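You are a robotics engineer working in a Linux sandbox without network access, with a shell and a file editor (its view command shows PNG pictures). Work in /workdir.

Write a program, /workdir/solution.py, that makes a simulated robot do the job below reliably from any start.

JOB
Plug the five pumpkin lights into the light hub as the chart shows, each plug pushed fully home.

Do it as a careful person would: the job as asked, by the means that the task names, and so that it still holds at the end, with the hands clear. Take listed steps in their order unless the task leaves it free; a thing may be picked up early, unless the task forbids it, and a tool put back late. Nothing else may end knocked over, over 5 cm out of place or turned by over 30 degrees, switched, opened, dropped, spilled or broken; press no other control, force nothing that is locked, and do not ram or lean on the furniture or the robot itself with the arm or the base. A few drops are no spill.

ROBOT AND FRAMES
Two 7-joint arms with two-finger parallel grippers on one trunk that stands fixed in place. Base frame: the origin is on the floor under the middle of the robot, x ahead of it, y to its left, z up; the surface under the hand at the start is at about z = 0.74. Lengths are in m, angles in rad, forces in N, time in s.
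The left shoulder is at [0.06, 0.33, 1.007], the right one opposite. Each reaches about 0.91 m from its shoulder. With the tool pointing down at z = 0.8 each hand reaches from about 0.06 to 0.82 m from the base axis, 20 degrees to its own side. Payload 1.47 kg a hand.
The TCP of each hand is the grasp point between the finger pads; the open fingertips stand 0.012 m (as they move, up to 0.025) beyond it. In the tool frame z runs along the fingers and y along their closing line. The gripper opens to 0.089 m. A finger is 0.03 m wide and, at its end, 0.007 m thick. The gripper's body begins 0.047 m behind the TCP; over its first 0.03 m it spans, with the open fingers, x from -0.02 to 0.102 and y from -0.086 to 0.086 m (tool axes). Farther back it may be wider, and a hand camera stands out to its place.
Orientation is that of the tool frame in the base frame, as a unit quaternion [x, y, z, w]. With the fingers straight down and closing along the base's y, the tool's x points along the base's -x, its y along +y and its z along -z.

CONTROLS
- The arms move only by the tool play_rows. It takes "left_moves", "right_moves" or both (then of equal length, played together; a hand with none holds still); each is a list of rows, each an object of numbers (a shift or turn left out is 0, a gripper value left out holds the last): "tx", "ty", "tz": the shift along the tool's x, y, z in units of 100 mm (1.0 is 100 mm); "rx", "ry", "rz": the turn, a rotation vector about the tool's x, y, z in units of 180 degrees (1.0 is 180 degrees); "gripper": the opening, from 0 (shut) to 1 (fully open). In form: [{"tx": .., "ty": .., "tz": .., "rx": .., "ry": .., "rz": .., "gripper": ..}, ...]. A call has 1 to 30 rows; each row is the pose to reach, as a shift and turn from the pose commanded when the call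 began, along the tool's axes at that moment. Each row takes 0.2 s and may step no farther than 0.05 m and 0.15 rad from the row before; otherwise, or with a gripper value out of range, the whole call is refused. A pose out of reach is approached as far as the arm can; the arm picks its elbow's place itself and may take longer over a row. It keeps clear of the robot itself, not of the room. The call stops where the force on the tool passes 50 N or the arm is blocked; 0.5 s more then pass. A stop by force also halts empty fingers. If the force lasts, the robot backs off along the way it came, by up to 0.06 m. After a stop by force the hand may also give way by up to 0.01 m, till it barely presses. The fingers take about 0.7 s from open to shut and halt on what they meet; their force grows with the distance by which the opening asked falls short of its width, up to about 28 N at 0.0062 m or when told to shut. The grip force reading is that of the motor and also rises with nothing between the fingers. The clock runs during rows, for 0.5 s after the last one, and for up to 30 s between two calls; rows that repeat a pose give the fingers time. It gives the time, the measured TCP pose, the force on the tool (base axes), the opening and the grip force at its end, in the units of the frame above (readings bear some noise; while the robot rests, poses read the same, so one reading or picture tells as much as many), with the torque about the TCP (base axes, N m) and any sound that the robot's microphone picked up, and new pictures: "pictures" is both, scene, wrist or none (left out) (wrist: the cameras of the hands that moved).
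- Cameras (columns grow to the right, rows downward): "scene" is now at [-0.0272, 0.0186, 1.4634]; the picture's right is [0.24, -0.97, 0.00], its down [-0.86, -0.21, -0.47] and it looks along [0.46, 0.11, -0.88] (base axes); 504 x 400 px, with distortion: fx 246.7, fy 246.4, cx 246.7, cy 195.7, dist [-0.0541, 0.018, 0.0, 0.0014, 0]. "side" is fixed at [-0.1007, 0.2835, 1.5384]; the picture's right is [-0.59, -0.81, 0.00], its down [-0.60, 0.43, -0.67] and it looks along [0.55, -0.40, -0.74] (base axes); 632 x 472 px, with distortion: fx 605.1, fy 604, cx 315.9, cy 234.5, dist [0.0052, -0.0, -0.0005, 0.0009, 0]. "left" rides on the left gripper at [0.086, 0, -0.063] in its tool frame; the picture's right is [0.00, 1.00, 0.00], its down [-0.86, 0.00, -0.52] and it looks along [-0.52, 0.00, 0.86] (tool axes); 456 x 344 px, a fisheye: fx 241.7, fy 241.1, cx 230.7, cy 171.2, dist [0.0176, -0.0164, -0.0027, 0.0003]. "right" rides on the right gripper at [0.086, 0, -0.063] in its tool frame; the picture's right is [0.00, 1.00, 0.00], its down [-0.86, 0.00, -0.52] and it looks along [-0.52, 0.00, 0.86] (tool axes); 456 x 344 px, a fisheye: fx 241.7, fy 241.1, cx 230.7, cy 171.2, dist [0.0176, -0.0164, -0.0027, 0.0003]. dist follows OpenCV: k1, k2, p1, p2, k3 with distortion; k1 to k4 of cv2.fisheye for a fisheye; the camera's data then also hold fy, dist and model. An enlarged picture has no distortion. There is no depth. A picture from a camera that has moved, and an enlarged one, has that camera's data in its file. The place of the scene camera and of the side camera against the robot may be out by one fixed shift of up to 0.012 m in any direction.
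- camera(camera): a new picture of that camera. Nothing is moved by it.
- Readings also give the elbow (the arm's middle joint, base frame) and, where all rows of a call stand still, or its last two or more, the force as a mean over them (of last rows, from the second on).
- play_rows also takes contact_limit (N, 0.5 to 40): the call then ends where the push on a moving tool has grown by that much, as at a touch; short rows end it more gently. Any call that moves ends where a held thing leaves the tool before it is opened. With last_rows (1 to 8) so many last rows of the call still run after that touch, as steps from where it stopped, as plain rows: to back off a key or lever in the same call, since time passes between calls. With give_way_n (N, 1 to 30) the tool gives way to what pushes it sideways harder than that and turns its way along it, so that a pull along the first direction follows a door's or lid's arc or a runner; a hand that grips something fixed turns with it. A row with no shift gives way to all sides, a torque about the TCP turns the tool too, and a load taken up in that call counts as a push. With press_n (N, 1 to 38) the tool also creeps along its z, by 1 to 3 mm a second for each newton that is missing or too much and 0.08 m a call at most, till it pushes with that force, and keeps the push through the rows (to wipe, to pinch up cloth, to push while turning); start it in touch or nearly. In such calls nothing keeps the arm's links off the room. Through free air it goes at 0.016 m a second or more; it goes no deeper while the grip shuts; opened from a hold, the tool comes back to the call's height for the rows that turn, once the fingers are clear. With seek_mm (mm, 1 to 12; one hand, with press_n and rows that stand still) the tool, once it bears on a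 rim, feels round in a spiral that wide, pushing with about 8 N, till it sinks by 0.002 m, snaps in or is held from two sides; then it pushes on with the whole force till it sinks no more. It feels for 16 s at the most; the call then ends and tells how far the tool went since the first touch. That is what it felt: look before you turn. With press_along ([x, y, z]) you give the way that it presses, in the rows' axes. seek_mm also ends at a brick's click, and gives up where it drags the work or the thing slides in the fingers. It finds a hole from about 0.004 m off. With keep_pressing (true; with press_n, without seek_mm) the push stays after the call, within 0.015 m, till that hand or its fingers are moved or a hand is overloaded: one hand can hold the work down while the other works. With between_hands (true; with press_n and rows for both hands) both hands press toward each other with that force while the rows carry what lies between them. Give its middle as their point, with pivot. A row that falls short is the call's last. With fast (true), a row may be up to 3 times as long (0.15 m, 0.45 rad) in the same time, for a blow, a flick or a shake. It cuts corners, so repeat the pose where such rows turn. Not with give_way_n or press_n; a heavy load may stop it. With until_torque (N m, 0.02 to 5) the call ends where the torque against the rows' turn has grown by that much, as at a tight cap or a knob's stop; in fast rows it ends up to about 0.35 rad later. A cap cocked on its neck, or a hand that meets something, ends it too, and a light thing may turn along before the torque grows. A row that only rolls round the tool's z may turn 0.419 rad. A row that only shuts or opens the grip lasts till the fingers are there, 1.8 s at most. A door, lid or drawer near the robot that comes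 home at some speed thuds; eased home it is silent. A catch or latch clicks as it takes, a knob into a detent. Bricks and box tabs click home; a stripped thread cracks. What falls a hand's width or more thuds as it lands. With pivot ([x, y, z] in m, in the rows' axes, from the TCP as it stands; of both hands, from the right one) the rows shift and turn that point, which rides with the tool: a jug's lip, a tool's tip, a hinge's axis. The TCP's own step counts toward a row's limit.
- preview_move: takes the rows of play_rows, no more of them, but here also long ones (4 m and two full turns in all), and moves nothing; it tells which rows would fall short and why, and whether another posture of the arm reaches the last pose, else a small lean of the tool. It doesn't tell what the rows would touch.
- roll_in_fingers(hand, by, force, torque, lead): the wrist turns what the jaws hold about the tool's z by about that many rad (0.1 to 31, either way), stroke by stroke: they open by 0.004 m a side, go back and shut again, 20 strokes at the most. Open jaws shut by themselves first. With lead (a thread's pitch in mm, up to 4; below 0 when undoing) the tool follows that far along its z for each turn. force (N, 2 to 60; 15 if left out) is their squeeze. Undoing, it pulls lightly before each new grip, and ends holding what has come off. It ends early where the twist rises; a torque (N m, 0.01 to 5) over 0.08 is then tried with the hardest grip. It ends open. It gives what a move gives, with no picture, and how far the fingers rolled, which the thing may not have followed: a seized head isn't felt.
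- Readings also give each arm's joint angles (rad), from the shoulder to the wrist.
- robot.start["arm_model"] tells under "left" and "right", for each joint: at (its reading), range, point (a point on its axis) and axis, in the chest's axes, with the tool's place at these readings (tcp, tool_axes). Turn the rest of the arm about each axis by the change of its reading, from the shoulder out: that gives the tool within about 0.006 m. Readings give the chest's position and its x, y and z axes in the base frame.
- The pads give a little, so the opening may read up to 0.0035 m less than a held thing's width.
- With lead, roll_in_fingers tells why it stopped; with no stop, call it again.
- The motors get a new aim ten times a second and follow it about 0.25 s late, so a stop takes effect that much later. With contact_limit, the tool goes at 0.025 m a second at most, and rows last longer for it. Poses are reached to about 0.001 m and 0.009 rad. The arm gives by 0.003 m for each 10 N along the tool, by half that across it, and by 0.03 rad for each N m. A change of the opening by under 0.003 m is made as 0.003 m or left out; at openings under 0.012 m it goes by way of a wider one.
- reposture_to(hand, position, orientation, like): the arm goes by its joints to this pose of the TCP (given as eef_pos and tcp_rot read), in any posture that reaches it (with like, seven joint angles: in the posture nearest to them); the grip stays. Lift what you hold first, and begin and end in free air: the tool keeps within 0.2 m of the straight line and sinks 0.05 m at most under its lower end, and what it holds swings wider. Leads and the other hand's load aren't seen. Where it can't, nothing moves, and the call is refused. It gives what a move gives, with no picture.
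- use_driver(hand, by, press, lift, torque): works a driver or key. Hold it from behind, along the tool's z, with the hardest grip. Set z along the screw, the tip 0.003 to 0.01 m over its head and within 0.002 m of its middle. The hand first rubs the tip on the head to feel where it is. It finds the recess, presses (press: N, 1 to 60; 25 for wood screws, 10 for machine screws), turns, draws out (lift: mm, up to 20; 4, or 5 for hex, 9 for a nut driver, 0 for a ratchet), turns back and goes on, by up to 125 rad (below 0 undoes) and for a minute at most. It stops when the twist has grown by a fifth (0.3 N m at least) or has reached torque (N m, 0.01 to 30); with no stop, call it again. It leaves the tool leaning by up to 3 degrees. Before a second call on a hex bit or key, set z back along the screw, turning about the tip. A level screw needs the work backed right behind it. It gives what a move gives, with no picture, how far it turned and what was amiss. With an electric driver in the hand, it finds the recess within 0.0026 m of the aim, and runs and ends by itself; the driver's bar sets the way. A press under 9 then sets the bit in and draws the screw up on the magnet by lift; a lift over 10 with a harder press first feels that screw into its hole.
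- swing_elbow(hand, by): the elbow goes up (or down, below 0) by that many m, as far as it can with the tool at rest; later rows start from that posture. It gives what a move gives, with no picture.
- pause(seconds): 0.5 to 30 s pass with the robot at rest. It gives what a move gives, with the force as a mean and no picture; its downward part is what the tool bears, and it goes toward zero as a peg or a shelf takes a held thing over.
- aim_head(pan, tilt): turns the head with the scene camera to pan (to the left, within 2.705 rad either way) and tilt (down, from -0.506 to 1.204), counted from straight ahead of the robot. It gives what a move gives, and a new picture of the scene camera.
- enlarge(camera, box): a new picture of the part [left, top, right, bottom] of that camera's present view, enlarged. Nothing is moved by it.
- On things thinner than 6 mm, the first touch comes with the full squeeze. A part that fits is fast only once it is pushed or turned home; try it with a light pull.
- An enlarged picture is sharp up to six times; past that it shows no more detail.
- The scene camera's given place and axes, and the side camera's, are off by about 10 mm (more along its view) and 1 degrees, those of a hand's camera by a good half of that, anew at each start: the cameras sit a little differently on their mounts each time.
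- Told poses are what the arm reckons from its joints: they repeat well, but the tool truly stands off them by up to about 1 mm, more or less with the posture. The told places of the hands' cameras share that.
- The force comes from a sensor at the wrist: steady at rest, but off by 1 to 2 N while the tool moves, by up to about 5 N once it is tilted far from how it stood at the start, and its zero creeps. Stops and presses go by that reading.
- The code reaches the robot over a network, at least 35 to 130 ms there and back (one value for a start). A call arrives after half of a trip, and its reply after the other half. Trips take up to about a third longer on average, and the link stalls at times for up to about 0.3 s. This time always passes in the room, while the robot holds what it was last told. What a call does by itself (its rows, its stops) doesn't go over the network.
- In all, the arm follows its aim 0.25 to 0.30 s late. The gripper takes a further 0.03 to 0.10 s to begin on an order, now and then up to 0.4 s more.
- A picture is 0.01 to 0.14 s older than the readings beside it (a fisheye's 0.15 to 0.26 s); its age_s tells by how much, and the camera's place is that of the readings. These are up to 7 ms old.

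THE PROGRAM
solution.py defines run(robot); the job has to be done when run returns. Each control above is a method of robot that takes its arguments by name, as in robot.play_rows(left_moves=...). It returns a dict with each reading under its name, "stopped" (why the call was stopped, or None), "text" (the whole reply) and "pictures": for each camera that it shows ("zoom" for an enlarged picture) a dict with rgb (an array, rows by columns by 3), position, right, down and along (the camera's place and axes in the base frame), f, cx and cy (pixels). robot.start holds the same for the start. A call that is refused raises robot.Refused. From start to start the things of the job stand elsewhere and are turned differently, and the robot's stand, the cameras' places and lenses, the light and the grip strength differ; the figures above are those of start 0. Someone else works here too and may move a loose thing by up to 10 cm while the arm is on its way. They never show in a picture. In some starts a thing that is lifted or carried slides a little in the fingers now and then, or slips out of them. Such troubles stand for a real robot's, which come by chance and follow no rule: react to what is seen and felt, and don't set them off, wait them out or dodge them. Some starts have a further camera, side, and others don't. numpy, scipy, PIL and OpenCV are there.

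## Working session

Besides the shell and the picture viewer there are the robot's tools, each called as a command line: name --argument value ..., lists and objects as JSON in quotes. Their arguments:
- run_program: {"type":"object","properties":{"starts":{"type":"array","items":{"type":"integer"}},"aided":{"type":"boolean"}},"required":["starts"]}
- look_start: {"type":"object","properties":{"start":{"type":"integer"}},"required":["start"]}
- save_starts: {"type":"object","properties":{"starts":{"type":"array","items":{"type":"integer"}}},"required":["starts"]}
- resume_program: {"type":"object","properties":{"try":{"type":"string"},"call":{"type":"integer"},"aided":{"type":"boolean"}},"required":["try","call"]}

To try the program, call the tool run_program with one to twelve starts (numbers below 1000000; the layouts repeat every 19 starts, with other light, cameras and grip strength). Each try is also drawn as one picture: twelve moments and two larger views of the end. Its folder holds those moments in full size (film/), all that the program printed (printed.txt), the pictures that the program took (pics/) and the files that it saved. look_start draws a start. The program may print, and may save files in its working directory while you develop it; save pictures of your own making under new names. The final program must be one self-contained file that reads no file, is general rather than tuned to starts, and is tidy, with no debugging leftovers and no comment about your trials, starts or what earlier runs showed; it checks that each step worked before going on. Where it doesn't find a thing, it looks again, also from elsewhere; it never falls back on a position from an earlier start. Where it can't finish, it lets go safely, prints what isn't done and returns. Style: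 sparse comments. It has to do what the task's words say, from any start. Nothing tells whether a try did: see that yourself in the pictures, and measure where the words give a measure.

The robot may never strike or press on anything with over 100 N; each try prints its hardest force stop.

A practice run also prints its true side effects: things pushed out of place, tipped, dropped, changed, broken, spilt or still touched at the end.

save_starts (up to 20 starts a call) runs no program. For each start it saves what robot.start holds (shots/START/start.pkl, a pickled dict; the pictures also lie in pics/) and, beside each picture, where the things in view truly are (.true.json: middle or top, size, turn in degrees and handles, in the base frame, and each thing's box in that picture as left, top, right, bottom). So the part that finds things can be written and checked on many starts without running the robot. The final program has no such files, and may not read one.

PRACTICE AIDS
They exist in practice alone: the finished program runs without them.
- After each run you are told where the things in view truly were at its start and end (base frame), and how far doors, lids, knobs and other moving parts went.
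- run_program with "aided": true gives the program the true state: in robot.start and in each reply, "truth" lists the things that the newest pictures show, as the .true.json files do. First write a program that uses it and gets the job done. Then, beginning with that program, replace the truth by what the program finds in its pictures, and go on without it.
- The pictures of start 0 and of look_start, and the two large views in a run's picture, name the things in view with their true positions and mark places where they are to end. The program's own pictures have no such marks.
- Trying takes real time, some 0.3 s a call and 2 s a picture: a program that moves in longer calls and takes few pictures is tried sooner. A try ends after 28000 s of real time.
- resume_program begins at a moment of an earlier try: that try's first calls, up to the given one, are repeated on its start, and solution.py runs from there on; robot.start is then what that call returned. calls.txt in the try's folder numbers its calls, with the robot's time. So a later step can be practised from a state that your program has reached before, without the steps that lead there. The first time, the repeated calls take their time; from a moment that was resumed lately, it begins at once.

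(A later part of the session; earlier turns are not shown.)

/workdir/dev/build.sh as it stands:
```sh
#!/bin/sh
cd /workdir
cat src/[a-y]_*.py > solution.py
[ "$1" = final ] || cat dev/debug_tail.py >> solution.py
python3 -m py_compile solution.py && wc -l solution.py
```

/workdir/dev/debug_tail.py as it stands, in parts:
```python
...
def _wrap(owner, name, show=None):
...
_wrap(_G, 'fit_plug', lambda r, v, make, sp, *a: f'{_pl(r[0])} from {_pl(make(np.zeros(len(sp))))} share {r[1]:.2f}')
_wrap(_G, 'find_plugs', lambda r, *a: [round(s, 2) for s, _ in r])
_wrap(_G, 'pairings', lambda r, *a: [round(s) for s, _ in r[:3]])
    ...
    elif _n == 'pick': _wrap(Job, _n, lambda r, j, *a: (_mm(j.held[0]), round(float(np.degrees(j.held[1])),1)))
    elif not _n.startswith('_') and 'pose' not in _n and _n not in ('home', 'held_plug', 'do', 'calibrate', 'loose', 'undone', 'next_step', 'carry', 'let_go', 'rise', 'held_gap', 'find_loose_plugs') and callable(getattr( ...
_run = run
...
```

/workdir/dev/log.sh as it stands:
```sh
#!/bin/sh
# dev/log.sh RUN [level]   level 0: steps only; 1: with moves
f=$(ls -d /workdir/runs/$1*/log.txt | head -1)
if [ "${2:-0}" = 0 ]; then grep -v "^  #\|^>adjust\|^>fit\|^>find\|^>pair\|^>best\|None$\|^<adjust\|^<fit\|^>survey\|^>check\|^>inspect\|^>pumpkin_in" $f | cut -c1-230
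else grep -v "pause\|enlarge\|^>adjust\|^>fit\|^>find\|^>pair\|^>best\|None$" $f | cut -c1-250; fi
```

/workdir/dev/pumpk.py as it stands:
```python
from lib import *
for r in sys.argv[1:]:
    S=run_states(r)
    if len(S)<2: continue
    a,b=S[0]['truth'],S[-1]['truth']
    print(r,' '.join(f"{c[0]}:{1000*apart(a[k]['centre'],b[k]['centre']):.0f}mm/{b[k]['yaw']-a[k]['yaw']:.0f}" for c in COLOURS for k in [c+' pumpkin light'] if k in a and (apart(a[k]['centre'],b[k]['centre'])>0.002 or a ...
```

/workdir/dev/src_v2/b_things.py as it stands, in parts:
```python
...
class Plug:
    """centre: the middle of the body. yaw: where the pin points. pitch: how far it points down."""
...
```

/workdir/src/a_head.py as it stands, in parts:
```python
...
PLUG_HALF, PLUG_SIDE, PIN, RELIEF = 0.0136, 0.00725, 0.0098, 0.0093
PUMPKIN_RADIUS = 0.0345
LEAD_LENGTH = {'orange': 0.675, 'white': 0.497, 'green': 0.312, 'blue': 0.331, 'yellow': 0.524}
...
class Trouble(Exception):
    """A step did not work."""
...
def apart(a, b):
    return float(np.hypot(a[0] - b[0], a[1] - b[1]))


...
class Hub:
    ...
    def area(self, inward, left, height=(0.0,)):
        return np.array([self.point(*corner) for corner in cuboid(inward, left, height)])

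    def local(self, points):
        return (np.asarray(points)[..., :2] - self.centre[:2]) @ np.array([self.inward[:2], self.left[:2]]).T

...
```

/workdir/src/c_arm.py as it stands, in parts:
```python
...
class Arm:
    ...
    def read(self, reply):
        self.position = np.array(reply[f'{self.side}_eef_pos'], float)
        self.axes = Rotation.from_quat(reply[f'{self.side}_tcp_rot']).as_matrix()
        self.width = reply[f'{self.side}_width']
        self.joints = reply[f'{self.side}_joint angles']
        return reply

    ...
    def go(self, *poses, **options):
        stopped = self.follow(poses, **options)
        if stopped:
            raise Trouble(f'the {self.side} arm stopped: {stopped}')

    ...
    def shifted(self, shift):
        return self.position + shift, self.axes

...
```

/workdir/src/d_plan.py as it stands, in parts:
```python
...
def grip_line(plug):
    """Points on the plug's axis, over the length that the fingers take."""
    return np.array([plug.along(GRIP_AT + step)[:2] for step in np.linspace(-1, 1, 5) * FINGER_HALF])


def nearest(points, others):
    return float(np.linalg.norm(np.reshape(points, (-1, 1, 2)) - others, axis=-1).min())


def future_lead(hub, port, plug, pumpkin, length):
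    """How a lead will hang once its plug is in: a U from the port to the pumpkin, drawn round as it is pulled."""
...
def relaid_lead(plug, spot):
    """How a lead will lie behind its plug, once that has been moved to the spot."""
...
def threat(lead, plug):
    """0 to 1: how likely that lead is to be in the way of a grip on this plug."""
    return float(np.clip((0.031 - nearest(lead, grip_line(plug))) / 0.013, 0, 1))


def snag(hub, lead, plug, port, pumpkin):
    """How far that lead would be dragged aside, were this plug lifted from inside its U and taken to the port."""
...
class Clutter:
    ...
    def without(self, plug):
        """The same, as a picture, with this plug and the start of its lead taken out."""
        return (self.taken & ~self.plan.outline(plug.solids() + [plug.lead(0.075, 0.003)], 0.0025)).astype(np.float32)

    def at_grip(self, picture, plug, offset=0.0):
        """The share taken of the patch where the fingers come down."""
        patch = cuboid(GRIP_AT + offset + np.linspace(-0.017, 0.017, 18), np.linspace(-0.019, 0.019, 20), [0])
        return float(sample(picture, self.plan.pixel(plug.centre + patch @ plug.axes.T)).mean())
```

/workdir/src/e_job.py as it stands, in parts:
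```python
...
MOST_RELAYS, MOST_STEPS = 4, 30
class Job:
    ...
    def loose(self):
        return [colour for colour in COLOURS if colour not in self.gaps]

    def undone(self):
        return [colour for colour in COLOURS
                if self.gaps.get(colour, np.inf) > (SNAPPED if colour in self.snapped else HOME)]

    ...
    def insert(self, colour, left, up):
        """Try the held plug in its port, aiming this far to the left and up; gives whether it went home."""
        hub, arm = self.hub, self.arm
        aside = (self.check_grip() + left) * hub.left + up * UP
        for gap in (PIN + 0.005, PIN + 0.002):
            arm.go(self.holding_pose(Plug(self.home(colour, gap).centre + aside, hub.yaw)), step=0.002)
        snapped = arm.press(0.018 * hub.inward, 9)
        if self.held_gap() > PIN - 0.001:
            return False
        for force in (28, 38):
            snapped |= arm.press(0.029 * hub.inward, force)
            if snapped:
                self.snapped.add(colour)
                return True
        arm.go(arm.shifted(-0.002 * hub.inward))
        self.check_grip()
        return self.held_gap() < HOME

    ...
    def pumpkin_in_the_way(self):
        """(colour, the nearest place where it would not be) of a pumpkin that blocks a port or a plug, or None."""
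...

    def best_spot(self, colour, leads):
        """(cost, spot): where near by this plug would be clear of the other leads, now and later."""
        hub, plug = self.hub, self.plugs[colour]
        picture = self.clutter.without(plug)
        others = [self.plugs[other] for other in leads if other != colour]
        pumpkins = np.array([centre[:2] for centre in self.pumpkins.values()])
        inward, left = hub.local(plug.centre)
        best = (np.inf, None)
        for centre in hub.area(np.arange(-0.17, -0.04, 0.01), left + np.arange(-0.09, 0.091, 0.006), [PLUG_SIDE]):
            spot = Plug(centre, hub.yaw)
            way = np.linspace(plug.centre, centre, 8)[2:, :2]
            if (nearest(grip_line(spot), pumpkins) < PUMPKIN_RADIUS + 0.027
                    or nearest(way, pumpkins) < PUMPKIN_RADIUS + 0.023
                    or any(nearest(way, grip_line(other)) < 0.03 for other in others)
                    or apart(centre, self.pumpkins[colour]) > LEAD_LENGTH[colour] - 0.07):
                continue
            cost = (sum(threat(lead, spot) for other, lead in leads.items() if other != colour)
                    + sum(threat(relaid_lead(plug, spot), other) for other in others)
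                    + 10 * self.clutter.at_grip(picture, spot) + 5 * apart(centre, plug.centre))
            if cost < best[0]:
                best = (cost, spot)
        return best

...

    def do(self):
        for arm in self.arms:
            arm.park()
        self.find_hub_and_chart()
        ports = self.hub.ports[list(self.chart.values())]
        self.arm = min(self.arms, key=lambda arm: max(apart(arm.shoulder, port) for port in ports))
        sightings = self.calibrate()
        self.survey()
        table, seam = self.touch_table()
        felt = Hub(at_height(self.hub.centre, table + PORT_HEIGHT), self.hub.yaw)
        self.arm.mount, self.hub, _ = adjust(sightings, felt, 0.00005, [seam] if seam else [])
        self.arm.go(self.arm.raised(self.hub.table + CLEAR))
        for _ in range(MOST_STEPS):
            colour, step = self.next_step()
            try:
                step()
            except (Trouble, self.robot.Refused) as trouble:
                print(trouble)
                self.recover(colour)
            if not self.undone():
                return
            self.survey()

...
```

```bash
cd /workdir && dev/log.sh 014_start12 1 | sed -n '/>plug_in/,$p' | head -48 | cut -c1-200
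```

```text
>plug_in white
>pick white
  #56 t74.4 r n8  [517.2, -83.8, 906.1] [3.7, -0.5, -0.2] F[0.1, 0.3, 0.2] w0.0216 g0.1 j[0.3, 0.2, 0.2, -2.7] 
  #57 t75.6 r n3  [514.1, -82.6, 845.6] [4.4, 0.1, 0.2] F[-0.2, 0.0, 0.1] w0.0216 g0.1 j[0.3, 0.3, 0.2, -2.7] 
<fit_plug 0.0s [519.7, -82.7, 748.0] [4.5, 0.0, 0.0] from [519.7, -82.8, 748.0] [4.0, 0.0, 0.0] share 1.00
  #60 t80.9 r n17 {'contact_limit': 5} [516.0, -82.4, 770.0] [4.4, -0.0, 0.2] F[0.0, 0.1, 0.1] w0.0216 g0.0 j[0.4, 0.5, 0.1, -2.7] 
  #61 t82.1 r n2  [516.0, -82.6, 770.3] [4.2, 0.0, -0.3] F[-0.1, 0.5, 0.3] w0.0148 g28.0 j[0.4, 0.5, 0.1, -2.6] 
<pick 0.1s ([-3.7, -0.0, 22.3], -0.0)
  #62 t84.7 r n10  [530.3, -65.2, 801.2] [0.3, 0.2, 0.2] F[-0.3, 0.1, -0.2] w0.0148 g27.6 j[0.4, 0.5, 0.1, -2.6] 
>insert white 0.0 0.0
>check_grip
<fit_plug 0.0s [533.9, -65.2, 778.8] [0.3, 0.1, 0.2] from [533.9, -65.1, 778.9] [0.3, 0.2, 0.2] share 1.00
<check_grip 0.2s ([-3.5, 0.2, 22.2], -0.1, -0.2)
  #65 t87.3 r n3  [533.6, -65.4, 801.1] [0.2, -0.2, 0.2] F[-0.1, 0.0, -0.3] w0.0148 g28.3 j[0.4, 0.5, 0.1, -2.6] 
  #66 t88.5 r n3  [536.0, -65.1, 800.8] [0.3, 0.3, -0.3] F[-0.1, 0.0, -0.2] w0.0148 g27.7 j[0.4, 0.5, 0.1, -2.6] 
  #67 t91.5 r n18 {'contact_limit': 9} [542.9, -65.6, 801.1] [0.3, 0.3, -0.3] F[0.0, 0.2, -0.9] w0.0148 g27.7 j[0.4, 0.5, 0.1, -2.6] row 12 (right hand): TOUCH
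  #68 t96.0 r n29 {'contact_limit': 28} [548.8, -65.2, 801.3] [0.2, 1.1, -0.6] F[-3.3, -1.8, 1.2] w0.0152 g28.4 j[0.4, 0.5, 0.1, -2.6] heard: snap row 19 (right hand): TOUCH
<insert 0.2s True
  #69 t97.6 r n2  [548.8, -65.2, 801.3] [0.2, 1.0, -0.5] F[0.0, 0.0, -0.1] w0.0208 g0.0 j[0.4, 0.5, 0.1, -2.6] 
  #70 t99.2 r n5  [549.1, -64.2, 831.1] [0.2, 0.2, -0.3] F[0.2, 0.0, -0.3] w0.0208 g0.1 j[0.4, 0.5, 0.2, -2.6] 
>inspect_ports
  #71 t100.2 r n2  [549.4, -63.9, 866.4] [0.2, 0.1, -0.2] F[0.1, 0.0, -0.2] w0.0208 g0.0 j[0.4, 0.4, 0.2, -2.6] 
  #72 t102.0 r n3  [515.3, -118.7, 899.3] [0.1, -6.9, -0.1] F[0.0, 0.1, -0.1] w0.0888 g0.0 j[0.3, 0.1, 0.2, -2.6] 
<fit_plug 0.0s [552.3, -64.8, 778.7] [0.2, 0.0, 0.0] from [551.9, -65.0, 778.7] [0.2, 0.0, 0.0] share 0.96
<fit_plug 0.0s [552.3, -64.8, 778.7] [0.2, 0.0, 0.0] from [545.9, -65.0, 778.7] [0.2, 0.0, 0.0] share 0.96
<inspect_ports 0.1s {'white': (-0.4, [0.551, -0.066, 0.778])}
>survey
  #75 t104.2 r n2  [515.4, -118.7, 899.4] [0.1, -6.9, -0.1] F[0.1, 0.1, -0.3] w0.0888 g0.0 j[0.3, 0.1, 0.2, -2.6] 
  #76 t106.5 r n8  [375.7, -121.0, 1126.4] [0.1, 0.1, 0.2] F[0.1, 0.2, 0.2] w0.0888 g0.1 j[0.4, -0.3, 0.2, -2.6] 
<find_plugs 0.6s [0.88, 0.86, 0.84, 0.81]
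<survey 1.2s 
    orange [518.7, -124.8, 748.0] [12.0, 0.0, 0.0] true [0.518, -0.126, 0.747] -79.0
    green [443.7, -18.8, 748.0] [8.0, 0.0, 0.0] true [0.443, -0.019, 0.748] -84.0
    blue [418.7, -196.8, 748.0] [12.0, 0.0, 0.0] true [0.418, -0.198, 0.748] -80.0
    yellow [516.7, -161.8, 748.0] [0.0, 0.0, 0.0] true [0.515, -0.163, 0.747] -88.0
    o[515.7, 261.2][-0.3, 1.2] w[576.5, 169.6][2.5, 5.6] g[507.7, 68.2][1.7, 4.2] b[515.7, -287.6][5.7, -1.6] y[598.7, -402.8][0.7, 2.2]
>pumpkin_in_the_way
<best_spot 0.2s (0.97, [-50.0, 48.2])
<best_spot 0.3s (0.01, [-120.0, 100.4])
<best_spot 0.2s (0.24, [-100.0, -83.5])
<best_spot 0.2s (1.1, [-50.0, -48.8])
>relay blue 0.0
>pick blue 0.0
  #83 t114.2 r n7  [414.3, -198.3, 906.4] [11.9, -0.2, -0.1] F[-0.2, 0.1, 0.2] w0.0216 g0.0 j[0.3, -0.2, 0.0, -3.0] 
  #84 t115.4 r n3  [414.4, -196.7, 845.5] [12.0, 0.1, 0.0] F[0.0, -0.2, 0.0] w0.0216 g0.0 j[0.3, -0.1, 0.0, -3.0] 
<fit_plug 0.0s [419.1, -197.3, 748.0] [10.1, 0.0, 0.0] from [418.7, -196.8, 748.0] [12.0, 0.0, 0.0] share 1.00
  #87 t120.6 r n17 {'contact_limit': 5} [415.4, -198.7, 769.8] [10.4, 0.1, 0.0] F[0.0, 0.0, -0.1] w0.0216 g0.0 j[0.3, 0.1, 0.0, -3.0] 
  #88 t121.8 r n2  [415.3, -198.7, 769.7] [10.2, 0.1, 0.0] F[0.1, 0.0, 0.0] w0.0148 g28.2 j[0.3, 0.1, 0.0, -3.0] 
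```

```bash
cd /workdir && python3 - <<'EOF'
def sub(path, old, new):
    s = open(path).read()
    assert s.count(old) == 1, (path, old, s.count(old))
    open(path, 'w').write(s.replace(old, new))
E = 'src/e_job.py'
sub(E, """        arm.go(arm.shifted(-0.002 * hub.inward))
""", "")
s = open(E).read()
a, b = s.index("    def best_spot"), s.index("    def do(self)")
s = s[:a] + '''    def harm(self, lead, colour, plug):
        """How much a lead that hangs from the hub would hinder plugging in that colour from there."""
        return threat(lead, plug) + 10 * snag(self.hub, lead, plug, self.chart[colour], self.pumpkins[colour])

    def best_spot(self, colour, leads, offset):
        """(cost, spot): where near by this plug would be clear of the other leads, now and later.

        A plug that is gripped off its middle, beside a lead that covers it, is best moved that way.
        """
        hub, plug = self.hub, self.plugs[colour]
        picture = self.clutter.without(plug)
        others = [self.plugs[other] for other in leads if other != colour]
        pumpkins = np.array([centre[:2] for centre in self.pumpkins.values()])
        left = hub.local(plug.centre)[1]
        best = (np.inf, None)
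        for centre in hub.area(np.arange(-0.17, -0.04, 0.01), left + np.arange(-0.09, 0.091, 0.006), [PLUG_SIDE]):
            spot = Plug(centre, hub.yaw)
            way = np.linspace(plug.centre, centre, 8)[2:]
            if (apart(centre, plug.centre) < 0.015
                    or nearest(grip_line(spot), pumpkins) < PUMPKIN_RADIUS + 0.027
                    or nearest(way[:, :2], pumpkins) < PUMPKIN_RADIUS + 0.023
                    or any(nearest(way[:, :2], grip_line(other)) < 0.03 for other in others)
                    or apart(centre, self.pumpkins[colour]) > LEAD_LENGTH[colour] - 0.07):
                continue
            swept = max(self.clutter.at_grip(picture, Plug(point, plug.yaw), offset) for point in way)
            cost = (sum(self.harm(lead, colour, spot) for other, lead in leads.items() if other != colour)
                    + sum(threat(relaid_lead(plug, spot), other) for other in others)
                    + 10 * self.clutter.at_grip(picture, spot) + 3 * swept + 5 * apart(centre, plug.centre))
            if offset and (centre - plug.centre) @ plug.axes[:, 0] * np.sign(offset) < 0.015:
                cost += 0.6
            if cost < best[0]:
                best = (cost, spot)
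        return best

    def next_step(self):
        """(colour, step): a plug that is free and whose lead will hinder no other goes in; else one is shifted."""
        for colour in set(self.undone()) - set(self.loose()):
            return colour, functools.partial(self.plug_in, colour)
        blocking = self.pumpkin_in_the_way()
        if blocking:
            return blocking[0], functools.partial(self.shift_pumpkin, *blocking)
        plugs = {colour: self.plugs[colour] for colour in self.loose() if colour not in self.missing}
        if not plugs:
            raise Trouble('no plug was found for: ' + ', '.join(self.missing))
        leads = {colour: future_lead(self.hub, self.chart[colour], plug, self.pumpkins[colour], LEAD_LENGTH[colour])
                 for colour, plug in plugs.items()}
        harm = {colour: {other: self.harm(leads[colour], other, plugs[other]) for other in plugs if other != colour}
                for colour in plugs}
        cover, offsets = {}, {}
        for colour, plug in plugs.items():
            picture = self.clutter.without(plug)
            shares = {offset: self.clutter.at_grip(picture, plug, offset) for offset in (0.0, 0.012, -0.012, -0.022)}
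            cover[colour] = 1.0 if colour in self.awkward else min(shares[0.0] / 0.03, 1.0)
            offsets[colour] = min(shares, key=lambda offset: shares[offset] + 1.5 * abs(offset))
        cost = {colour: sum(harm[colour].values()) + cover[colour] for colour in plugs}
        first = min(cost, key=cost.get)
        best, step = cost[first], (first, functools.partial(self.plug_in, first))
        for colour in plugs if best > 0.25 else ():
            price, spot = self.best_spot(colour, leads, offsets[colour])
            after = min(cost[other] - harm[other].get(colour, cover[colour]) for other in plugs)
            if self.relaid[colour] < MOST_RELAYS and spot and after + 0.5 * price < best:
                best = after + 0.5 * price
                step = (colour, functools.partial(self.relay, colour, spot, offsets[colour]))
        return step

''' + s[b:]
open(E, 'w').write(s)
D='dev/debug_tail.py'
sub(D, "'held_gap', 'find_loose_plugs')", "'held_gap', 'find_loose_plugs', 'harm', 'touch_table')")
sub(D, "_wrap(_G, 'find_plugs'", "_wrap(Job, 'touch_table', lambda r, *a: (r[0], r[1] is not None))\n_wrap(_G, 'find_plugs'")
EOF
dev/build.sh; ls runs/014_start11/ | head -40; cat dev/lib.py | head -60
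```

```text
1289 solution.py
calls.txt
film
film.png
log.txt
pics
printed.txt
solution.py
state043.pkl
state060.pkl
state087.pkl
state104.pkl
state137.pkl
state154.pkl
state181.pkl
state208.pkl
state225.pkl
state247.pkl
state276.pkl
state304.pkl
view011.pkl
view014.pkl
view017.pkl
view020.pkl
view023.pkl
view026.pkl
view031.pkl
view033.pkl
view035.pkl
view039.pkl
view041.pkl
view043.pkl
view056.pkl
view058.pkl
view060.pkl
view064.pkl
view069.pkl
view079.pkl
view083.pkl
view085.pkl
view087.pkl
import sys, pickle, json, glob, time
sys.path.insert(0, '/workdir/dev')
from tile import tile
for _f in sorted(glob.glob('/workdir/src/[a-y]_*.py')):
    exec(compile(open(_f).read(), _f, 'exec'))
def survey(i): return pickle.load(open(f'/workdir/data/s{i}.pkl', 'rb'))
def truth(i):
    T = {}
    for c in ('scene', 'left', 'right', 'side'):
        for t in json.load(open(f'/workdir/shots/{i}/pics/000_{c}.true.json'))['things']: T[t['name']] = t
    return T
def bgr(a): return np.ascontiguousarray(np.clip(a, 0, 255).astype(np.uint8)[:, :, ::-1])
def draw_plug(view, plug, im=None, col=(0,255,0)):
    im = bgr(view.rgb) if im is None else im
    for so in plug.solids():
        cv2.polylines(im, [cv2.convexHull(np.round(view.project(so)*16).astype(np.int32))], True, col, 1, cv2.LINE_AA, 4)
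    u = view.project(plug.along(PLUG_HALF+PIN)); cv2.circle(im, tuple(np.round(u).astype(int).tolist()), 2, (0,0,255), -1)
    return im
def run_views(run):
    """{call number: View} of the hand's enlarged pictures in a run."""
    run = glob.glob(f'/workdir/runs/{run}*')[0]
    calls = [int(l.split()[0][1:]) for l in open(run + '/log.txt') if l.startswith('  #') and ' enlarge ' in l]
    out = {}
    for n, f in zip(calls, sorted(glob.glob(run + '/pics/*zoom.png'))):
        try: d = pickle.load(open(f'{run}/view{n:03d}.pkl', 'rb'))
        except FileNotFoundError: continue
        d['picture']['rgb'] = cv2.imread(f)[:, :, ::-1].copy()
        out[n] = View(d['picture'], d['mount'], d['screens']); out[n].info = d
    return out
def run_states(run):
    run = glob.glob(f'/workdir/runs/{run}*')[0]
    return [pickle.load(open(f, 'rb')) for f in sorted(glob.glob(run + '/state*.pkl'))]
```

run_program --starts '[30,29,32,28,25,26,34,37,19,20]' --aided true

```text
start 30: the program ran to its end; ended at 475 s after 332 calls; force stops 0; side effects: none; picture: runs/015_start30/film.png
truly, at the start (base frame, m): orange pumpkin lead middle [0.415, 0.047, 0.716]; orange pumpkin plug middle [0.531, -0.152, 0.747], turned -88.0 degrees; white pumpkin lead middle [0.518, 0.072, 0.742]; white pumpkin plug middle [0.603, -0.067, 0.747], turned -92.0 degrees; green pumpkin lead middle [0.459, -0.048, 0.744]; green pumpkin plug middle [0.524, -0.106, 0.747], turned -85.0 degrees; blue pumpkin lead middle [0.529, -0.26, 0.743]; blue pumpkin plug middle [0.598, -0.202, 0.747], turned -93.0 degrees; yellow pumpkin lead middle [0.479, -0.302, 0.742]; yellow pumpkin plug middle [0.601, -0.164, 0.747], turned -101.0 degrees; green pumpkin light middle [0.588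, 0.008, 0.776], turned -85.0 degrees; orange pumpkin light middle [0.589, 0.23, 0.776], turned -88.0 degrees; blue pumpkin light middle [0.666, -0.31, 0.776], turned -93.0 degrees; yellow pumpkin light middle [0.628, -0.418, 0.776], turned -101.0 degrees; white pumpkin light middle [0.686, 0.173, 0.776], turned -92.0 degrees
truly, at the end (base frame, m): orange pumpkin lead middle [0.513, -0.025, 0.749]; orange pumpkin plug middle [0.651, -0.174, 0.778], turned -90.0 degrees; white pumpkin lead middle [0.539, 0.064, 0.747]; white pumpkin plug middle [0.651, -0.066, 0.778], turned -90.0 degrees; green pumpkin lead middle [0.529, -0.082, 0.754]; green pumpkin plug middle [0.651, -0.138, 0.778], turned -90.0 degrees; blue pumpkin lead middle [0.566, -0.205, 0.752]; blue pumpkin plug middle [0.651, -0.102, 0.778], turned -90.0 degrees; yellow pumpkin lead middle [0.598, -0.218, 0.773]; yellow pumpkin plug middle [0.651, -0.03, 0.778], turned -89.0 degrees
the right arm stopped: the pose is out of reach
the right arm stopped: the pose is out of reach
All five plugs are home.

start 29: the program ran to its end; ended at 309 s after 210 calls; force stops 0; side effects: none; picture: runs/015_start29/film.png
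truly, at the start (base frame, m): orange pumpkin lead middle [0.409, 0.084, 0.742]; orange pumpkin plug middle [0.523, -0.123, 0.747], turned -96.0 degrees; white pumpkin lead middle [0.412, 0.069, 0.743]; white pumpkin plug middle [0.499, -0.072, 0.747], turned -96.0 degrees; green pumpkin lead middle [0.449, 0.025, 0.743]; green pumpkin plug middle [0.514, -0.035, 0.747], turned -86.0 degrees; blue pumpkin lead middle [0.368, -0.287, 0.744]; blue pumpkin plug middle [0.427, -0.219, 0.747], turned -84.0 degrees; yellow pumpkin lead middle [0.372, -0.323, 0.742]; yellow pumpkin plug middle [0.457, -0.181, 0.747], turned -84.0 degrees; green pumpkin light middle [0.58, 0.078, 0.776], turned -86.0 degrees; white pumpkin light middle [0.578, 0.168, 0.776], turned -92.0 degrees; blue pumpkin light middle [0.511, -0.316, 0.776], turned -85.0 degrees; orange pumpkin light middle [0.602, 0.255, 0.776], turned -91.0 degrees; yellow pumpkin light middle [0.554, -0.419, 0.776], turned -85.0 degrees
truly, at the end (base frame, m): orange pumpkin lead middle [0.428, 0.066, 0.746]; orange pumpkin plug middle [0.551, -0.174, 0.778], turned -90.0 degrees; white pumpkin lead middle [0.436, 0.063, 0.747]; white pumpkin plug middle [0.551, -0.066, 0.778], turned -90.0 degrees; green pumpkin lead middle [0.48, -0.033, 0.757]; green pumpkin plug middle [0.551, -0.138, 0.778], turned -91.0 degrees; blue pumpkin lead middle [0.444, -0.199, 0.752]; blue pumpkin plug middle [0.551, -0.102, 0.778], turned -90.0 degrees; yellow pumpkin lead middle [0.444, -0.218, 0.75]; yellow pumpkin plug middle [0.551, -0.03, 0.778], turned -89.0 degrees; yellow pumpkin light middle [0.554, -0.419, 0.776], turned -85.0 degrees; blue pumpkin light middle [0.511, -0.316, 0.776], turned -85.0 degrees
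All five plugs are home.

start 32: the program ran to its end; ended at 346 s after 235 calls; force stops 0; side effects: none; picture: runs/015_start32/film.png
truly, at the start (base frame, m): orange pumpkin lead middle [0.407, 0.129, 0.742]; orange pumpkin plug middle [0.527, -0.075, 0.747], turned -89.0 degrees; white pumpkin lead middle [0.465, 0.108, 0.742]; white pumpkin plug middle [0.556, -0.028, 0.747], turned -90.0 degrees; green pumpkin lead middle [0.509, 0.102, 0.743]; green pumpkin plug middle [0.558, 0.029, 0.747], turned -99.0 degrees; blue pumpkin lead middle [0.425, -0.232, 0.745]; blue pumpkin plug middle [0.465, -0.152, 0.748], turned -73.0 degrees; yellow pumpkin lead middle [0.465, -0.271, 0.742]; yellow pumpkin plug middle [0.553, -0.127, 0.747], turned -86.0 degrees; blue pumpkin light middle [0.574, -0.23, 0.776], turned -73.0 degrees; green pumpkin light middle [0.648, 0.124, 0.776], turned -99.0 degrees; white pumpkin light middle [0.63, 0.215, 0.776], turned -90.0 degrees; yellow pumpkin light middle [0.645, -0.367, 0.776], turned -86.0 degrees; orange pumpkin light middle [0.592, 0.306, 0.776], turned -89.0 degrees
truly, at the end (base frame, m): orange pumpkin lead middle [0.449, 0.101, 0.746]; orange pumpkin plug middle [0.601, -0.124, 0.778], turned -90.0 degrees; white pumpkin lead middle [0.486, 0.11, 0.747]; white pumpkin plug middle [0.601, -0.016, 0.778], turned -90.0 degrees; green pumpkin lead middle [0.542, 0.022, 0.756]; green pumpkin plug middle [0.601, -0.088, 0.778], turned -91.0 degrees; blue pumpkin lead middle [0.495, -0.139, 0.755]; blue pumpkin plug middle [0.601, -0.052, 0.778], turned -90.0 degrees; yellow pumpkin lead middle [0.51, -0.181, 0.75]; yellow pumpkin plug middle [0.601, 0.02, 0.778], turned -90.0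 degrees
All five plugs are home.

start 28: the program ran to its end; ended at 362 s after 256 calls; force stops 0; side effects: none; picture: runs/015_start28/film.png
truly, at the start (base frame, m): orange pumpkin lead middle [0.307, 0.227, 0.742]; orange pumpkin plug middle [0.429, 0.025, 0.747], turned -89.0 degrees; white pumpkin lead middle [0.36, 0.2, 0.742]; white pumpkin plug middle [0.456, 0.066, 0.747], turned -87.0 degrees; green pumpkin lead middle [0.32, 0.119, 0.744]; green pumpkin plug middle [0.366, 0.044, 0.747], turned -101.0 degrees; blue pumpkin lead middle [0.348, -0.161, 0.743]; blue pumpkin plug middle [0.396, -0.082, 0.747], turned -72.0 degrees; yellow pumpkin lead middle [0.338, -0.152, 0.742]; yellow pumpkin plug middle [0.447, -0.022, 0.747], turned -91.0 degrees; blue pumpkin light middle [0.492, -0.165, 0.776], turned -76.0 degrees; yellow pumpkin light middle [0.505, -0.271, 0.776], turned -94.0 degrees; green pumpkin light middle [0.46, 0.134, 0.776], turned -101.0 degrees; white pumpkin light middle [0.52, 0.312, 0.776], turned -87.0 degrees; orange pumpkin light middle [0.493, 0.406, 0.776], turned -88.0 degrees; plug chart middle [0.708, 0.015, 0.873], turned -93.0 degrees
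truly, at the end (base frame, m): orange pumpkin lead middle [0.348, 0.185, 0.746]; orange pumpkin plug middle [0.501, -0.024, 0.778], turned -90.0 degrees; white pumpkin lead middle [0.382, 0.212, 0.747]; white pumpkin plug middle [0.501, 0.084, 0.778], turned -90.0 degrees; green pumpkin lead middle [0.393, 0.087, 0.755]; green pumpkin plug middle [0.5, 0.012, 0.779], turned -90.0 degrees; blue pumpkin lead middle [0.409, -0.056, 0.753]; blue pumpkin plug middle [0.501, 0.048, 0.778], turned -90.0 degrees; yellow pumpkin lead middle [0.392, -0.067, 0.75]; yellow pumpkin plug middle [0.501, 0.12, 0.778], turned -90.0 degrees; orange pumpkin light middle [0.493, 0.406, 0.776], turned -88.0 degrees; white pumpkin light middle [0.52, 0.312, 0.776], turned -87.0 degrees; yellow pumpkin light middle [0.505, -0.271, 0.776], turned -94.0 degrees
All five plugs are home.

start 25: the program ran to its end; ended at 288 s after 203 calls; force stops 0; side effects: none; picture: runs/015_start25/film.png
truly, at the start (base frame, m): orange pumpkin lead middle [0.42, 0.146, 0.742]; orange pumpkin plug middle [0.527, -0.065, 0.747], turned -92.0 degrees; white pumpkin lead middle [0.431, 0.114, 0.742]; white pumpkin plug middle [0.52, -0.023, 0.747], turned -90.0 degrees; green pumpkin lead middle [0.476, 0.084, 0.743]; green pumpkin plug middle [0.534, 0.018, 0.747], turned -92.0 degrees; blue pumpkin lead middle [0.428, -0.266, 0.745]; blue pumpkin plug middle [0.457, -0.18, 0.748], turned -61.0 degrees; yellow pumpkin lead middle [0.464, -0.255, 0.742]; yellow pumpkin plug middle [0.553, -0.111, 0.747], turned -86.0 degrees; blue pumpkin light middle [0.57, -0.238, 0.776], turned -63.0 degrees; yellow pumpkin light middle [0.645, -0.35, 0.776], turned -86.0 degrees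; green pumpkin light middle [0.611, 0.123, 0.776], turned -92.0 degrees; white pumpkin light middle [0.596, 0.219, 0.776], turned -90.0 degrees
truly, at the end (base frame, m): orange pumpkin lead middle [0.46, 0.111, 0.746]; orange pumpkin plug middle [0.601, -0.124, 0.778], turned -90.0 degrees; white pumpkin lead middle [0.47, 0.101, 0.748]; white pumpkin plug middle [0.601, -0.016, 0.778], turned -90.0 degrees; green pumpkin lead middle [0.521, 0.013, 0.753]; green pumpkin plug middle [0.601, -0.088, 0.778], turned -90.0 degrees; blue pumpkin lead middle [0.498, -0.147, 0.754]; blue pumpkin plug middle [0.6, -0.052, 0.779], turned -90.0 degrees; yellow pumpkin lead middle [0.507, -0.174, 0.75]; yellow pumpkin plug middle [0.601, 0.02, 0.778], turned -90.0 degrees
All five plugs are home.

start 26: the program ran to its end; ended at 299 s after 212 calls; force stops 0; side effects: none; picture: runs/015_start26/film.png
truly, at the start (base frame, m): orange pumpkin lead middle [0.486, 0.098, 0.731]; orange pumpkin plug middle [0.586, -0.115, 0.747], turned -94.0 degrees; white pumpkin lead middle [0.57, 0.045, 0.742]; white pumpkin plug middle [0.672, -0.084, 0.747], turned -88.0 degrees; green pumpkin lead middle [0.586, 0.019, 0.743]; green pumpkin plug middle [0.659, -0.034, 0.747], turned -81.0 degrees; blue pumpkin lead middle [0.539, -0.305, 0.743]; blue pumpkin plug middle [0.561, -0.218, 0.747], turned -58.0 degrees; yellow pumpkin lead middle [0.589, -0.354, 0.743]; yellow pumpkin plug middle [0.664, -0.189, 0.747], turned -79.0 degrees; blue pumpkin light middle [0.68, -0.266, 0.776], turned -58.0 degrees
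truly, at the end (base frame, m): orange pumpkin lead middle [0.548, 0.056, 0.746]; orange pumpkin plug middle [0.701, -0.174, 0.778], turned -90.0 degrees; white pumpkin lead middle [0.583, 0.05, 0.747]; white pumpkin plug middle [0.701, -0.066, 0.778], turned -90.0 degrees; green pumpkin lead middle [0.62, -0.038, 0.753]; green pumpkin plug middle [0.701, -0.138, 0.778], turned -90.0 degrees; blue pumpkin lead middle [0.6, -0.194, 0.753]; blue pumpkin plug middle [0.701, -0.102, 0.778], turned -90.0 degrees; yellow pumpkin lead middle [0.631, -0.238, 0.751]; yellow pumpkin plug middle [0.701, -0.03, 0.778], turned -90.0 degrees
All five plugs are home.

start 34: the program ran to its end; ended at 285 s after 202 calls; force stops 0; side effects: none; picture: runs/015_start34/film.png
truly, at the start (base frame, m): orange pumpkin lead middle [0.361, 0.126, 0.742]; orange pumpkin plug middle [0.493, -0.071, 0.747], turned -85.0 degrees; white pumpkin lead middle [0.379, 0.108, 0.742]; white pumpkin plug middle [0.471, -0.028, 0.747], turned -89.0 degrees; green pumpkin lead middle [0.434, 0.062, 0.743]; green pumpkin plug middle [0.501, 0.006, 0.747], turned -82.0 degrees; blue pumpkin lead middle [0.368, -0.259, 0.743]; blue pumpkin plug middle [0.393, -0.173, 0.747], turned -60.0 degrees; yellow pumpkin lead middle [0.524, -0.251, 0.743]; yellow pumpkin plug middle [0.522, -0.123, 0.747], turned -82.0 degrees; green pumpkin light middle [0.561, 0.122, 0.776], turned -82.0 degrees; white pumpkin light middle [0.543, 0.216, 0.776], turned -89.0 degrees; blue pumpkin light middle [0.51, -0.225, 0.776], turned -60.0 degrees; orange pumpkin light middle [0.536, 0.313, 0.776], turned -85.0 degrees; yellow pumpkin light middle [0.63, -0.355, 0.776], turned -82.0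 degrees; plug chart middle [0.808, 0.042, 0.873], turned -89.0 degrees
truly, at the end (base frame, m): orange pumpkin lead middle [0.394, 0.102, 0.746]; orange pumpkin plug middle [0.551, -0.124, 0.778], turned -90.0 degrees; white pumpkin lead middle [0.417, 0.104, 0.747]; white pumpkin plug middle [0.551, -0.016, 0.778], turned -90.0 degrees; green pumpkin lead middle [0.47, 0.008, 0.752]; green pumpkin plug middle [0.551, -0.088, 0.778], turned -90.0 degrees; blue pumpkin lead middle [0.442, -0.14, 0.754]; blue pumpkin plug middle [0.551, -0.052, 0.778], turned -90.0 degrees; yellow pumpkin lead middle [0.521, -0.19, 0.755]; yellow pumpkin plug middle [0.551, 0.02, 0.778], turned -90.0 degrees; orange pumpkin light middle [0.536, 0.313, 0.776], turned -85.0 degrees
All five plugs are home.

start 37: the program ran to its end; ended at 365 s after 255 calls; force stops 0; side effects: none; picture: runs/015_start37/film.png
truly, at the start (base frame, m): orange pumpkin lead middle [0.341, 0.211, 0.738]; orange pumpkin plug middle [0.434, -0.006, 0.747], turned -96.0 degrees; white pumpkin lead middle [0.416, 0.197, 0.743]; white pumpkin plug middle [0.495, 0.034, 0.747], turned -96.0 degrees; green pumpkin lead middle [0.364, 0.122, 0.743]; green pumpkin plug middle [0.412, 0.049, 0.747], turned -99.0 degrees; blue pumpkin lead middle [0.44, -0.19, 0.743]; blue pumpkin plug middle [0.501, -0.124, 0.747], turned -86.0 degrees; yellow pumpkin lead middle [0.41, -0.195, 0.742]; yellow pumpkin plug middle [0.515, -0.063, 0.747], turned -93.0 degrees; green pumpkin light middle [0.503, 0.143, 0.776], turned -99.0 degrees; blue pumpkin light middle [0.582, -0.222, 0.776], turned -86.0 degrees; white pumpkin light middle [0.594, 0.268, 0.776], turned -96.0 degrees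; orange pumpkin light middle [0.549, 0.363, 0.776], turned -96.0 degrees; yellow pumpkin light middle [0.577, -0.312, 0.776], turned -93.0 degrees; plug chart middle [0.834, -0.127, 0.873], turned -90.0 degrees
truly, at the end (base frame, m): orange pumpkin lead middle [0.404, 0.141, 0.745]; orange pumpkin plug middle [0.551, -0.074, 0.778], turned -90.0 degrees; white pumpkin lead middle [0.439, 0.181, 0.748]; white pumpkin plug middle [0.551, 0.034, 0.778], turned -90.0 degrees; green pumpkin lead middle [0.441, 0.044, 0.754]; green pumpkin plug middle [0.551, -0.038, 0.778], turned -90.0 degrees; blue pumpkin lead middle [0.478, -0.111, 0.753]; blue pumpkin plug middle [0.551, -0.002, 0.778], turned -90.0 degrees; yellow pumpkin lead middle [0.449, -0.118, 0.75]; yellow pumpkin plug middle [0.55, 0.07, 0.778], turned -90.0 degrees; orange pumpkin light middle [0.549, 0.363, 0.776], turned -96.0 degrees
All five plugs are home.

start 19: the program ran to its end; ended at 264 s after 186 calls; force stops 0; side effects: none; picture: runs/015_start19/film.png
truly, at the start (base frame, m): orange pumpkin lead middle [0.341, 0.234, 0.742]; orange pumpkin plug middle [0.455, 0.026, 0.747], turned -90.0 degrees; white pumpkin lead middle [0.356, 0.221, 0.742]; white pumpkin plug middle [0.435, 0.078, 0.747], turned -94.0 degrees; green pumpkin lead middle [0.364, 0.181, 0.743]; green pumpkin plug middle [0.425, 0.118, 0.747], turned -89.0 degrees; blue pumpkin lead middle [0.382, -0.14, 0.743]; blue pumpkin plug middle [0.444, -0.076, 0.747], turned -88.0 degrees; yellow pumpkin lead middle [0.297, -0.154, 0.741]; yellow pumpkin plug middle [0.398, -0.018, 0.747], turned -91.0 degrees; blue pumpkin light middle [0.523, -0.177, 0.776], turned -88.0 degrees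; white pumpkin light middle [0.528, 0.315, 0.776], turned -94.0 degrees; green pumpkin light middle [0.497, 0.226, 0.776], turned -89.0 degrees; orange pumpkin light middle [0.532, 0.405, 0.776], turned -90.0 degrees; plug chart middle [0.768, -0.069, 0.873], turned -69.0 degrees; yellow pumpkin light middle [0.469, -0.264, 0.776], turned -91.0 degrees
truly, at the end (base frame, m): orange pumpkin lead middle [0.366, 0.205, 0.746]; orange pumpkin plug middle [0.501, -0.024, 0.778], turned -90.0 degrees; white pumpkin lead middle [0.384, 0.203, 0.747]; white pumpkin plug middle [0.501, 0.084, 0.778], turned -90.0 degrees; green pumpkin lead middle [0.415, 0.111, 0.755]; green pumpkin plug middle [0.501, 0.012, 0.778], turned -90.0 degrees; blue pumpkin lead middle [0.424, -0.061, 0.753]; blue pumpkin plug middle [0.501, 0.048, 0.778], turned -90.0 degrees; yellow pumpkin lead middle [0.373, -0.066, 0.748]; yellow pumpkin plug middle [0.501, 0.12, 0.778], turned -90.0 degrees; orange pumpkin light middle [0.532, 0.405, 0.776], turned -90.0 degrees; yellow pumpkin light middle [0.469, -0.264, 0.776], turned -91.0 degrees; white pumpkin light middle [0.528, 0.315, 0.776], turned -94.0 degrees
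All five plugs are home.

start 20: the program ran to its end; ended at 308 s after 222 calls; force stops 0; side effects: none; picture: runs/015_start20/film.png
truly, at the start (base frame, m): orange pumpkin lead middle [0.484, 0.139, 0.743]; orange pumpkin plug middle [0.592, -0.071, 0.747], turned -93.0 degrees; white pumpkin lead middle [0.483, 0.096, 0.745]; white pumpkin plug middle [0.582, -0.032, 0.747], turned -86.0 degrees; green pumpkin lead middle [0.476, 0.06, 0.744]; green pumpkin plug middle [0.542, 0.002, 0.747], turned -84.0 degrees; blue pumpkin lead middle [0.477, -0.235, 0.745]; blue pumpkin plug middle [0.513, -0.154, 0.748], turned -71.0 degrees; yellow pumpkin lead middle [0.49, -0.233, 0.742]; yellow pumpkin plug middle [0.609, -0.114, 0.747], turned -99.0 degrees; blue pumpkin light middle [0.626, -0.228, 0.776], turned -72.0 degrees; yellow pumpkin light middle [0.643, -0.368, 0.776], turned -99.0 degrees; green pumpkin light middle [0.605, 0.116, 0.776], turned -84.0 degrees; white pumpkin light middle [0.64, 0.216, 0.776], turned -86.0 degrees
truly, at the end (base frame, m): orange pumpkin lead middle [0.522, 0.097, 0.747]; orange pumpkin plug middle [0.651, -0.124, 0.778], turned -90.0 degrees; white pumpkin lead middle [0.525, 0.078, 0.749]; white pumpkin plug middle [0.651, -0.016, 0.778], turned -90.0 degrees; green pumpkin lead middle [0.543, 0.002, 0.753]; green pumpkin plug middle [0.651, -0.088, 0.778], turned -90.0 degrees; blue pumpkin lead middle [0.546, -0.139, 0.755]; blue pumpkin plug middle [0.651, -0.052, 0.778], turned -90.0 degrees; yellow pumpkin lead middle [0.533, -0.172, 0.749]; yellow pumpkin plug middle [0.651, 0.02, 0.778], turned -89.0 degrees
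All five plugs are home.
```

```bash
cd /workdir && python3 dev/pumpk.py 015_start30 015_start29 015_start32 015_start28 015_start25 015_start26 015_start34 015_start37 015_start19 015_start20; dev/log.sh 015_start30 0 | grep -v "^    \|<survey\|<find_pl\|<best" | cut -c1-170; for s in 30 29 32 28 25 26 34 37 19 20; do grep "<adjust" runs/015_start$s/log.txt | tail -1 | cut -c1-150; grep -h "<touch" runs/015_start$s/log.txt; done
```

```text
015_start30 g:9mm/1
015_start29 
015_start32 
015_start28 g:41mm/0
015_start25 
015_start26 
015_start34 
015_start37 
015_start19 
015_start20 
<pairings 0.0s [136, 185, 213]
>touch_table
<touch_table 0.1s (np.float64(0.740348556874533), True)
<pumpkin_in_the_way 0.0s ('green', array([0.59001423, 0.01747449, 0.76917077]))
>shift_pumpkin green
>plug_in white
>pick white
<pick 0.0s ([-4.4, -0.0, 21.8], -0.2)
>insert white 0.0 0.0
<check_grip 0.1s ([-4.7, 0.2, 21.5], -0.6, 1.1)
<insert 0.1s True
<inspect_ports 0.1s {'white': (-0.2, [0.651, -0.066, 0.778])}
>relay green 0.0
>pick green 0.0
<pick 0.1s ([-5.0, -0.0, 21.9], -0.2)
>relay yellow 0.0
>pick yellow 0.0
<pick 0.0s ([-3.6, -0.0, 22.2], -0.4)
>plug_in blue
>pick blue
<pick 0.1s ([-3.9, -0.0, 22.2], 0.0)
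>insert blue 0.0 0.0
<check_grip 0.2s ([-3.6, 0.0, 22.2], -0.5, 0.1)
<insert 0.2s True
<inspect_ports 0.1s {'white': (-0.2, [0.651, -0.066, 0.778]), 'blue': (-0.4, [0.651, -0.102, 0.778])}
>relay orange 0.0
>pick orange 0.0
<pick 0.1s ([-3.6, -0.0, 21.8], 0.3)
>relay orange 0.0
>pick orange 0.0
<pick 0.1s ([-3.8, -0.0, 22.8], 0.3)
>plug_in orange
>pick orange
<pick 0.1s ([-4.6, -0.0, 21.8], -0.1)
>insert orange 0.0 0.0
<check_grip 0.2s ([-5.0, 0.0, 21.7], -0.8, 0.3)
<insert 0.2s True
<inspect_ports 0.2s {'white': (-0.2, [0.651, -0.066, 0.778]), 'blue': (-0.3, [0.651, -0.102, 0.778]), 'orange': (-0.1, [0.651, -0.174, 0.778])}
>relay yellow 0.012
>pick yellow 0.012
<pick 0.1s ([7.4, -0.0, 21.9], -0.0)
!relay Trouble('the right arm stopped: the pose is out of reach')
>recover yellow
>draw_back
>relay yellow 0.0
>pick yellow 0.0
<pick 0.1s ([-4.1, 0.0, 22.1], 0.0)
>plug_in yellow
>pick yellow
<pick 0.1s ([-4.1, -0.0, 21.3], -0.1)
>insert yellow 0.0 0.0
<check_grip 0.2s ([-4.3, 0.1, 21.2], -0.8, 0.2)
<insert 0.2s True
<inspect_ports 0.2s {'white': (-0.1, [0.651, -0.066, 0.778]), 'blue': (-0.4, [0.651, -0.102, 0.778]), 'orange': (1.8, [0.649, -0.174, 0.777]), 'yellow': (-0.2, [0.651, -0
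>plug_in orange
>pick orange
<pick 0.1s ([-4.2, 0.0, 21.9], 0.1)
>draw_back
>insert orange 0.0 0.0
<check_grip 0.1s ([-3.8, -0.3, 21.6], -0.9, 0.2)
<insert 0.2s True
<inspect_ports 0.3s {'white': (-0.1, [0.651, -0.066, 0.778]), 'blue': (-0.3, [0.651, -0.102, 0.778]), 'yellow': (-0.2, [0.651, -0.03, 0.778]), 'orange': (-0.7, [0.651, -0
>relay green 0.0
>pick green 0.0
<pick 0.1s ([-3.9, 0.0, 21.7], -0.0)
>plug_in green
>pick green
<pick 0.0s ([-3.2, -0.0, 22.4], 0.2)
>insert green 0.0 0.0
<check_grip 0.2s ([-4.4, -0.2, 22.1], 0.2, 0.0)
<insert 0.2s True
<inspect_ports 0.2s {'white': (0.0, [0.651, -0.066, 0.778]), 'blue': (-0.4, [0.651, -0.102, 0.778]), 'yellow': (-0.3, [0.651, -0.03, 0.778]), 'orange': (-0.4, [0.651, -0.
>finish
<adjust 0.0s n[6, 6, 6, 6, 6, 6] [-8.5, -8.0, -2.2] [-0.46, -0.06, -0.65] hub [664.0, -119.7, 778.3] 0.08 miss 0.23
<touch_table 0.1s (np.float64(0.740348556874533), True)
<adjust 0.0s n[6, 6, 6, 6, 6, 6] [-5.8, -0.1, 0.8] [-0.46, 0.18, 0.54] hub [563.5, -121.3, 778.2] -0.37 miss 0.25
<touch_table 0.1s (np.float64(0.7401740501297494), True)
<adjust 0.1s n[6, 6, 6, 6, 6, 6] [-2.8, -3.5, 2.7] [0.35, 0.11, 1.04] hub [615.0, -70.6, 778.3] -0.24 miss 0.14
<touch_table 0.1s (np.float64(0.7402999200020799), True)
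<adjust 0.0s n[6, 6, 6, 6, 6, 6] [6.3, 0.5, 0.8] [-0.59, 0.11, 0.38] hub [515.0, 30.2, 778.3] -0.09 miss 0.16
<touch_table 0.0s (np.float64(0.74030044999595), True)
<adjust 0.0s n[6, 6, 6, 6, 6, 6] [8.4, 2.5, -2.6] [0.16, -0.03, 0.21] hub [614.1, -69.9, 778.3] 0.09 miss 0.14
<touch_table 0.1s (np.float64(0.740274302154187), True)
<adjust 0.0s n[6, 6, 6, 6, 6, 6] [3.0, 7.9, 17.9] [-0.64, 0.35, -0.15] hub [714.7, -119.8, 778.5] -0.05 miss 0.18
<touch_table 0.1s (np.float64(0.7405000959992319), True)
<adjust 0.1s n[6, 6, 6, 6, 6, 6] [-7.8, -1.2, 1.2] [0.11, 0.06, 0.58] hub [563.7, -69.7, 778.1] 0.07 miss 0.36
<touch_table 0.0s (np.float64(0.7401), True)
<adjust 0.1s n[6, 6, 6, 6, 6, 6] [3.4, -5.0, -11.8] [0.27, 0.44, -0.38] hub [563.3, -20.9, 777.7] -0.32 miss 0.32
<touch_table 0.1s (np.float64(0.7396740502594974), True)
<adjust 0.0s n[6, 6, 6, 6, 6, 6] [7.1, -3.9, 13.7] [0.65, 0.2, -0.28] hub [513.4, 30.5, 778.0] -0.13 miss 0.17
<touch_table 0.1s (np.float64(0.740000023999952), True)
<adjust 0.0s n[6, 6, 6, 6, 6, 6] [0.8, 5.4, -9.6] [0.41, 0.29, -0.33] hub [664.4, -70.7, 778.3] -0.10 miss 0.22
<touch_table 0.1s (np.float64(0.7402482002589987), True)
```

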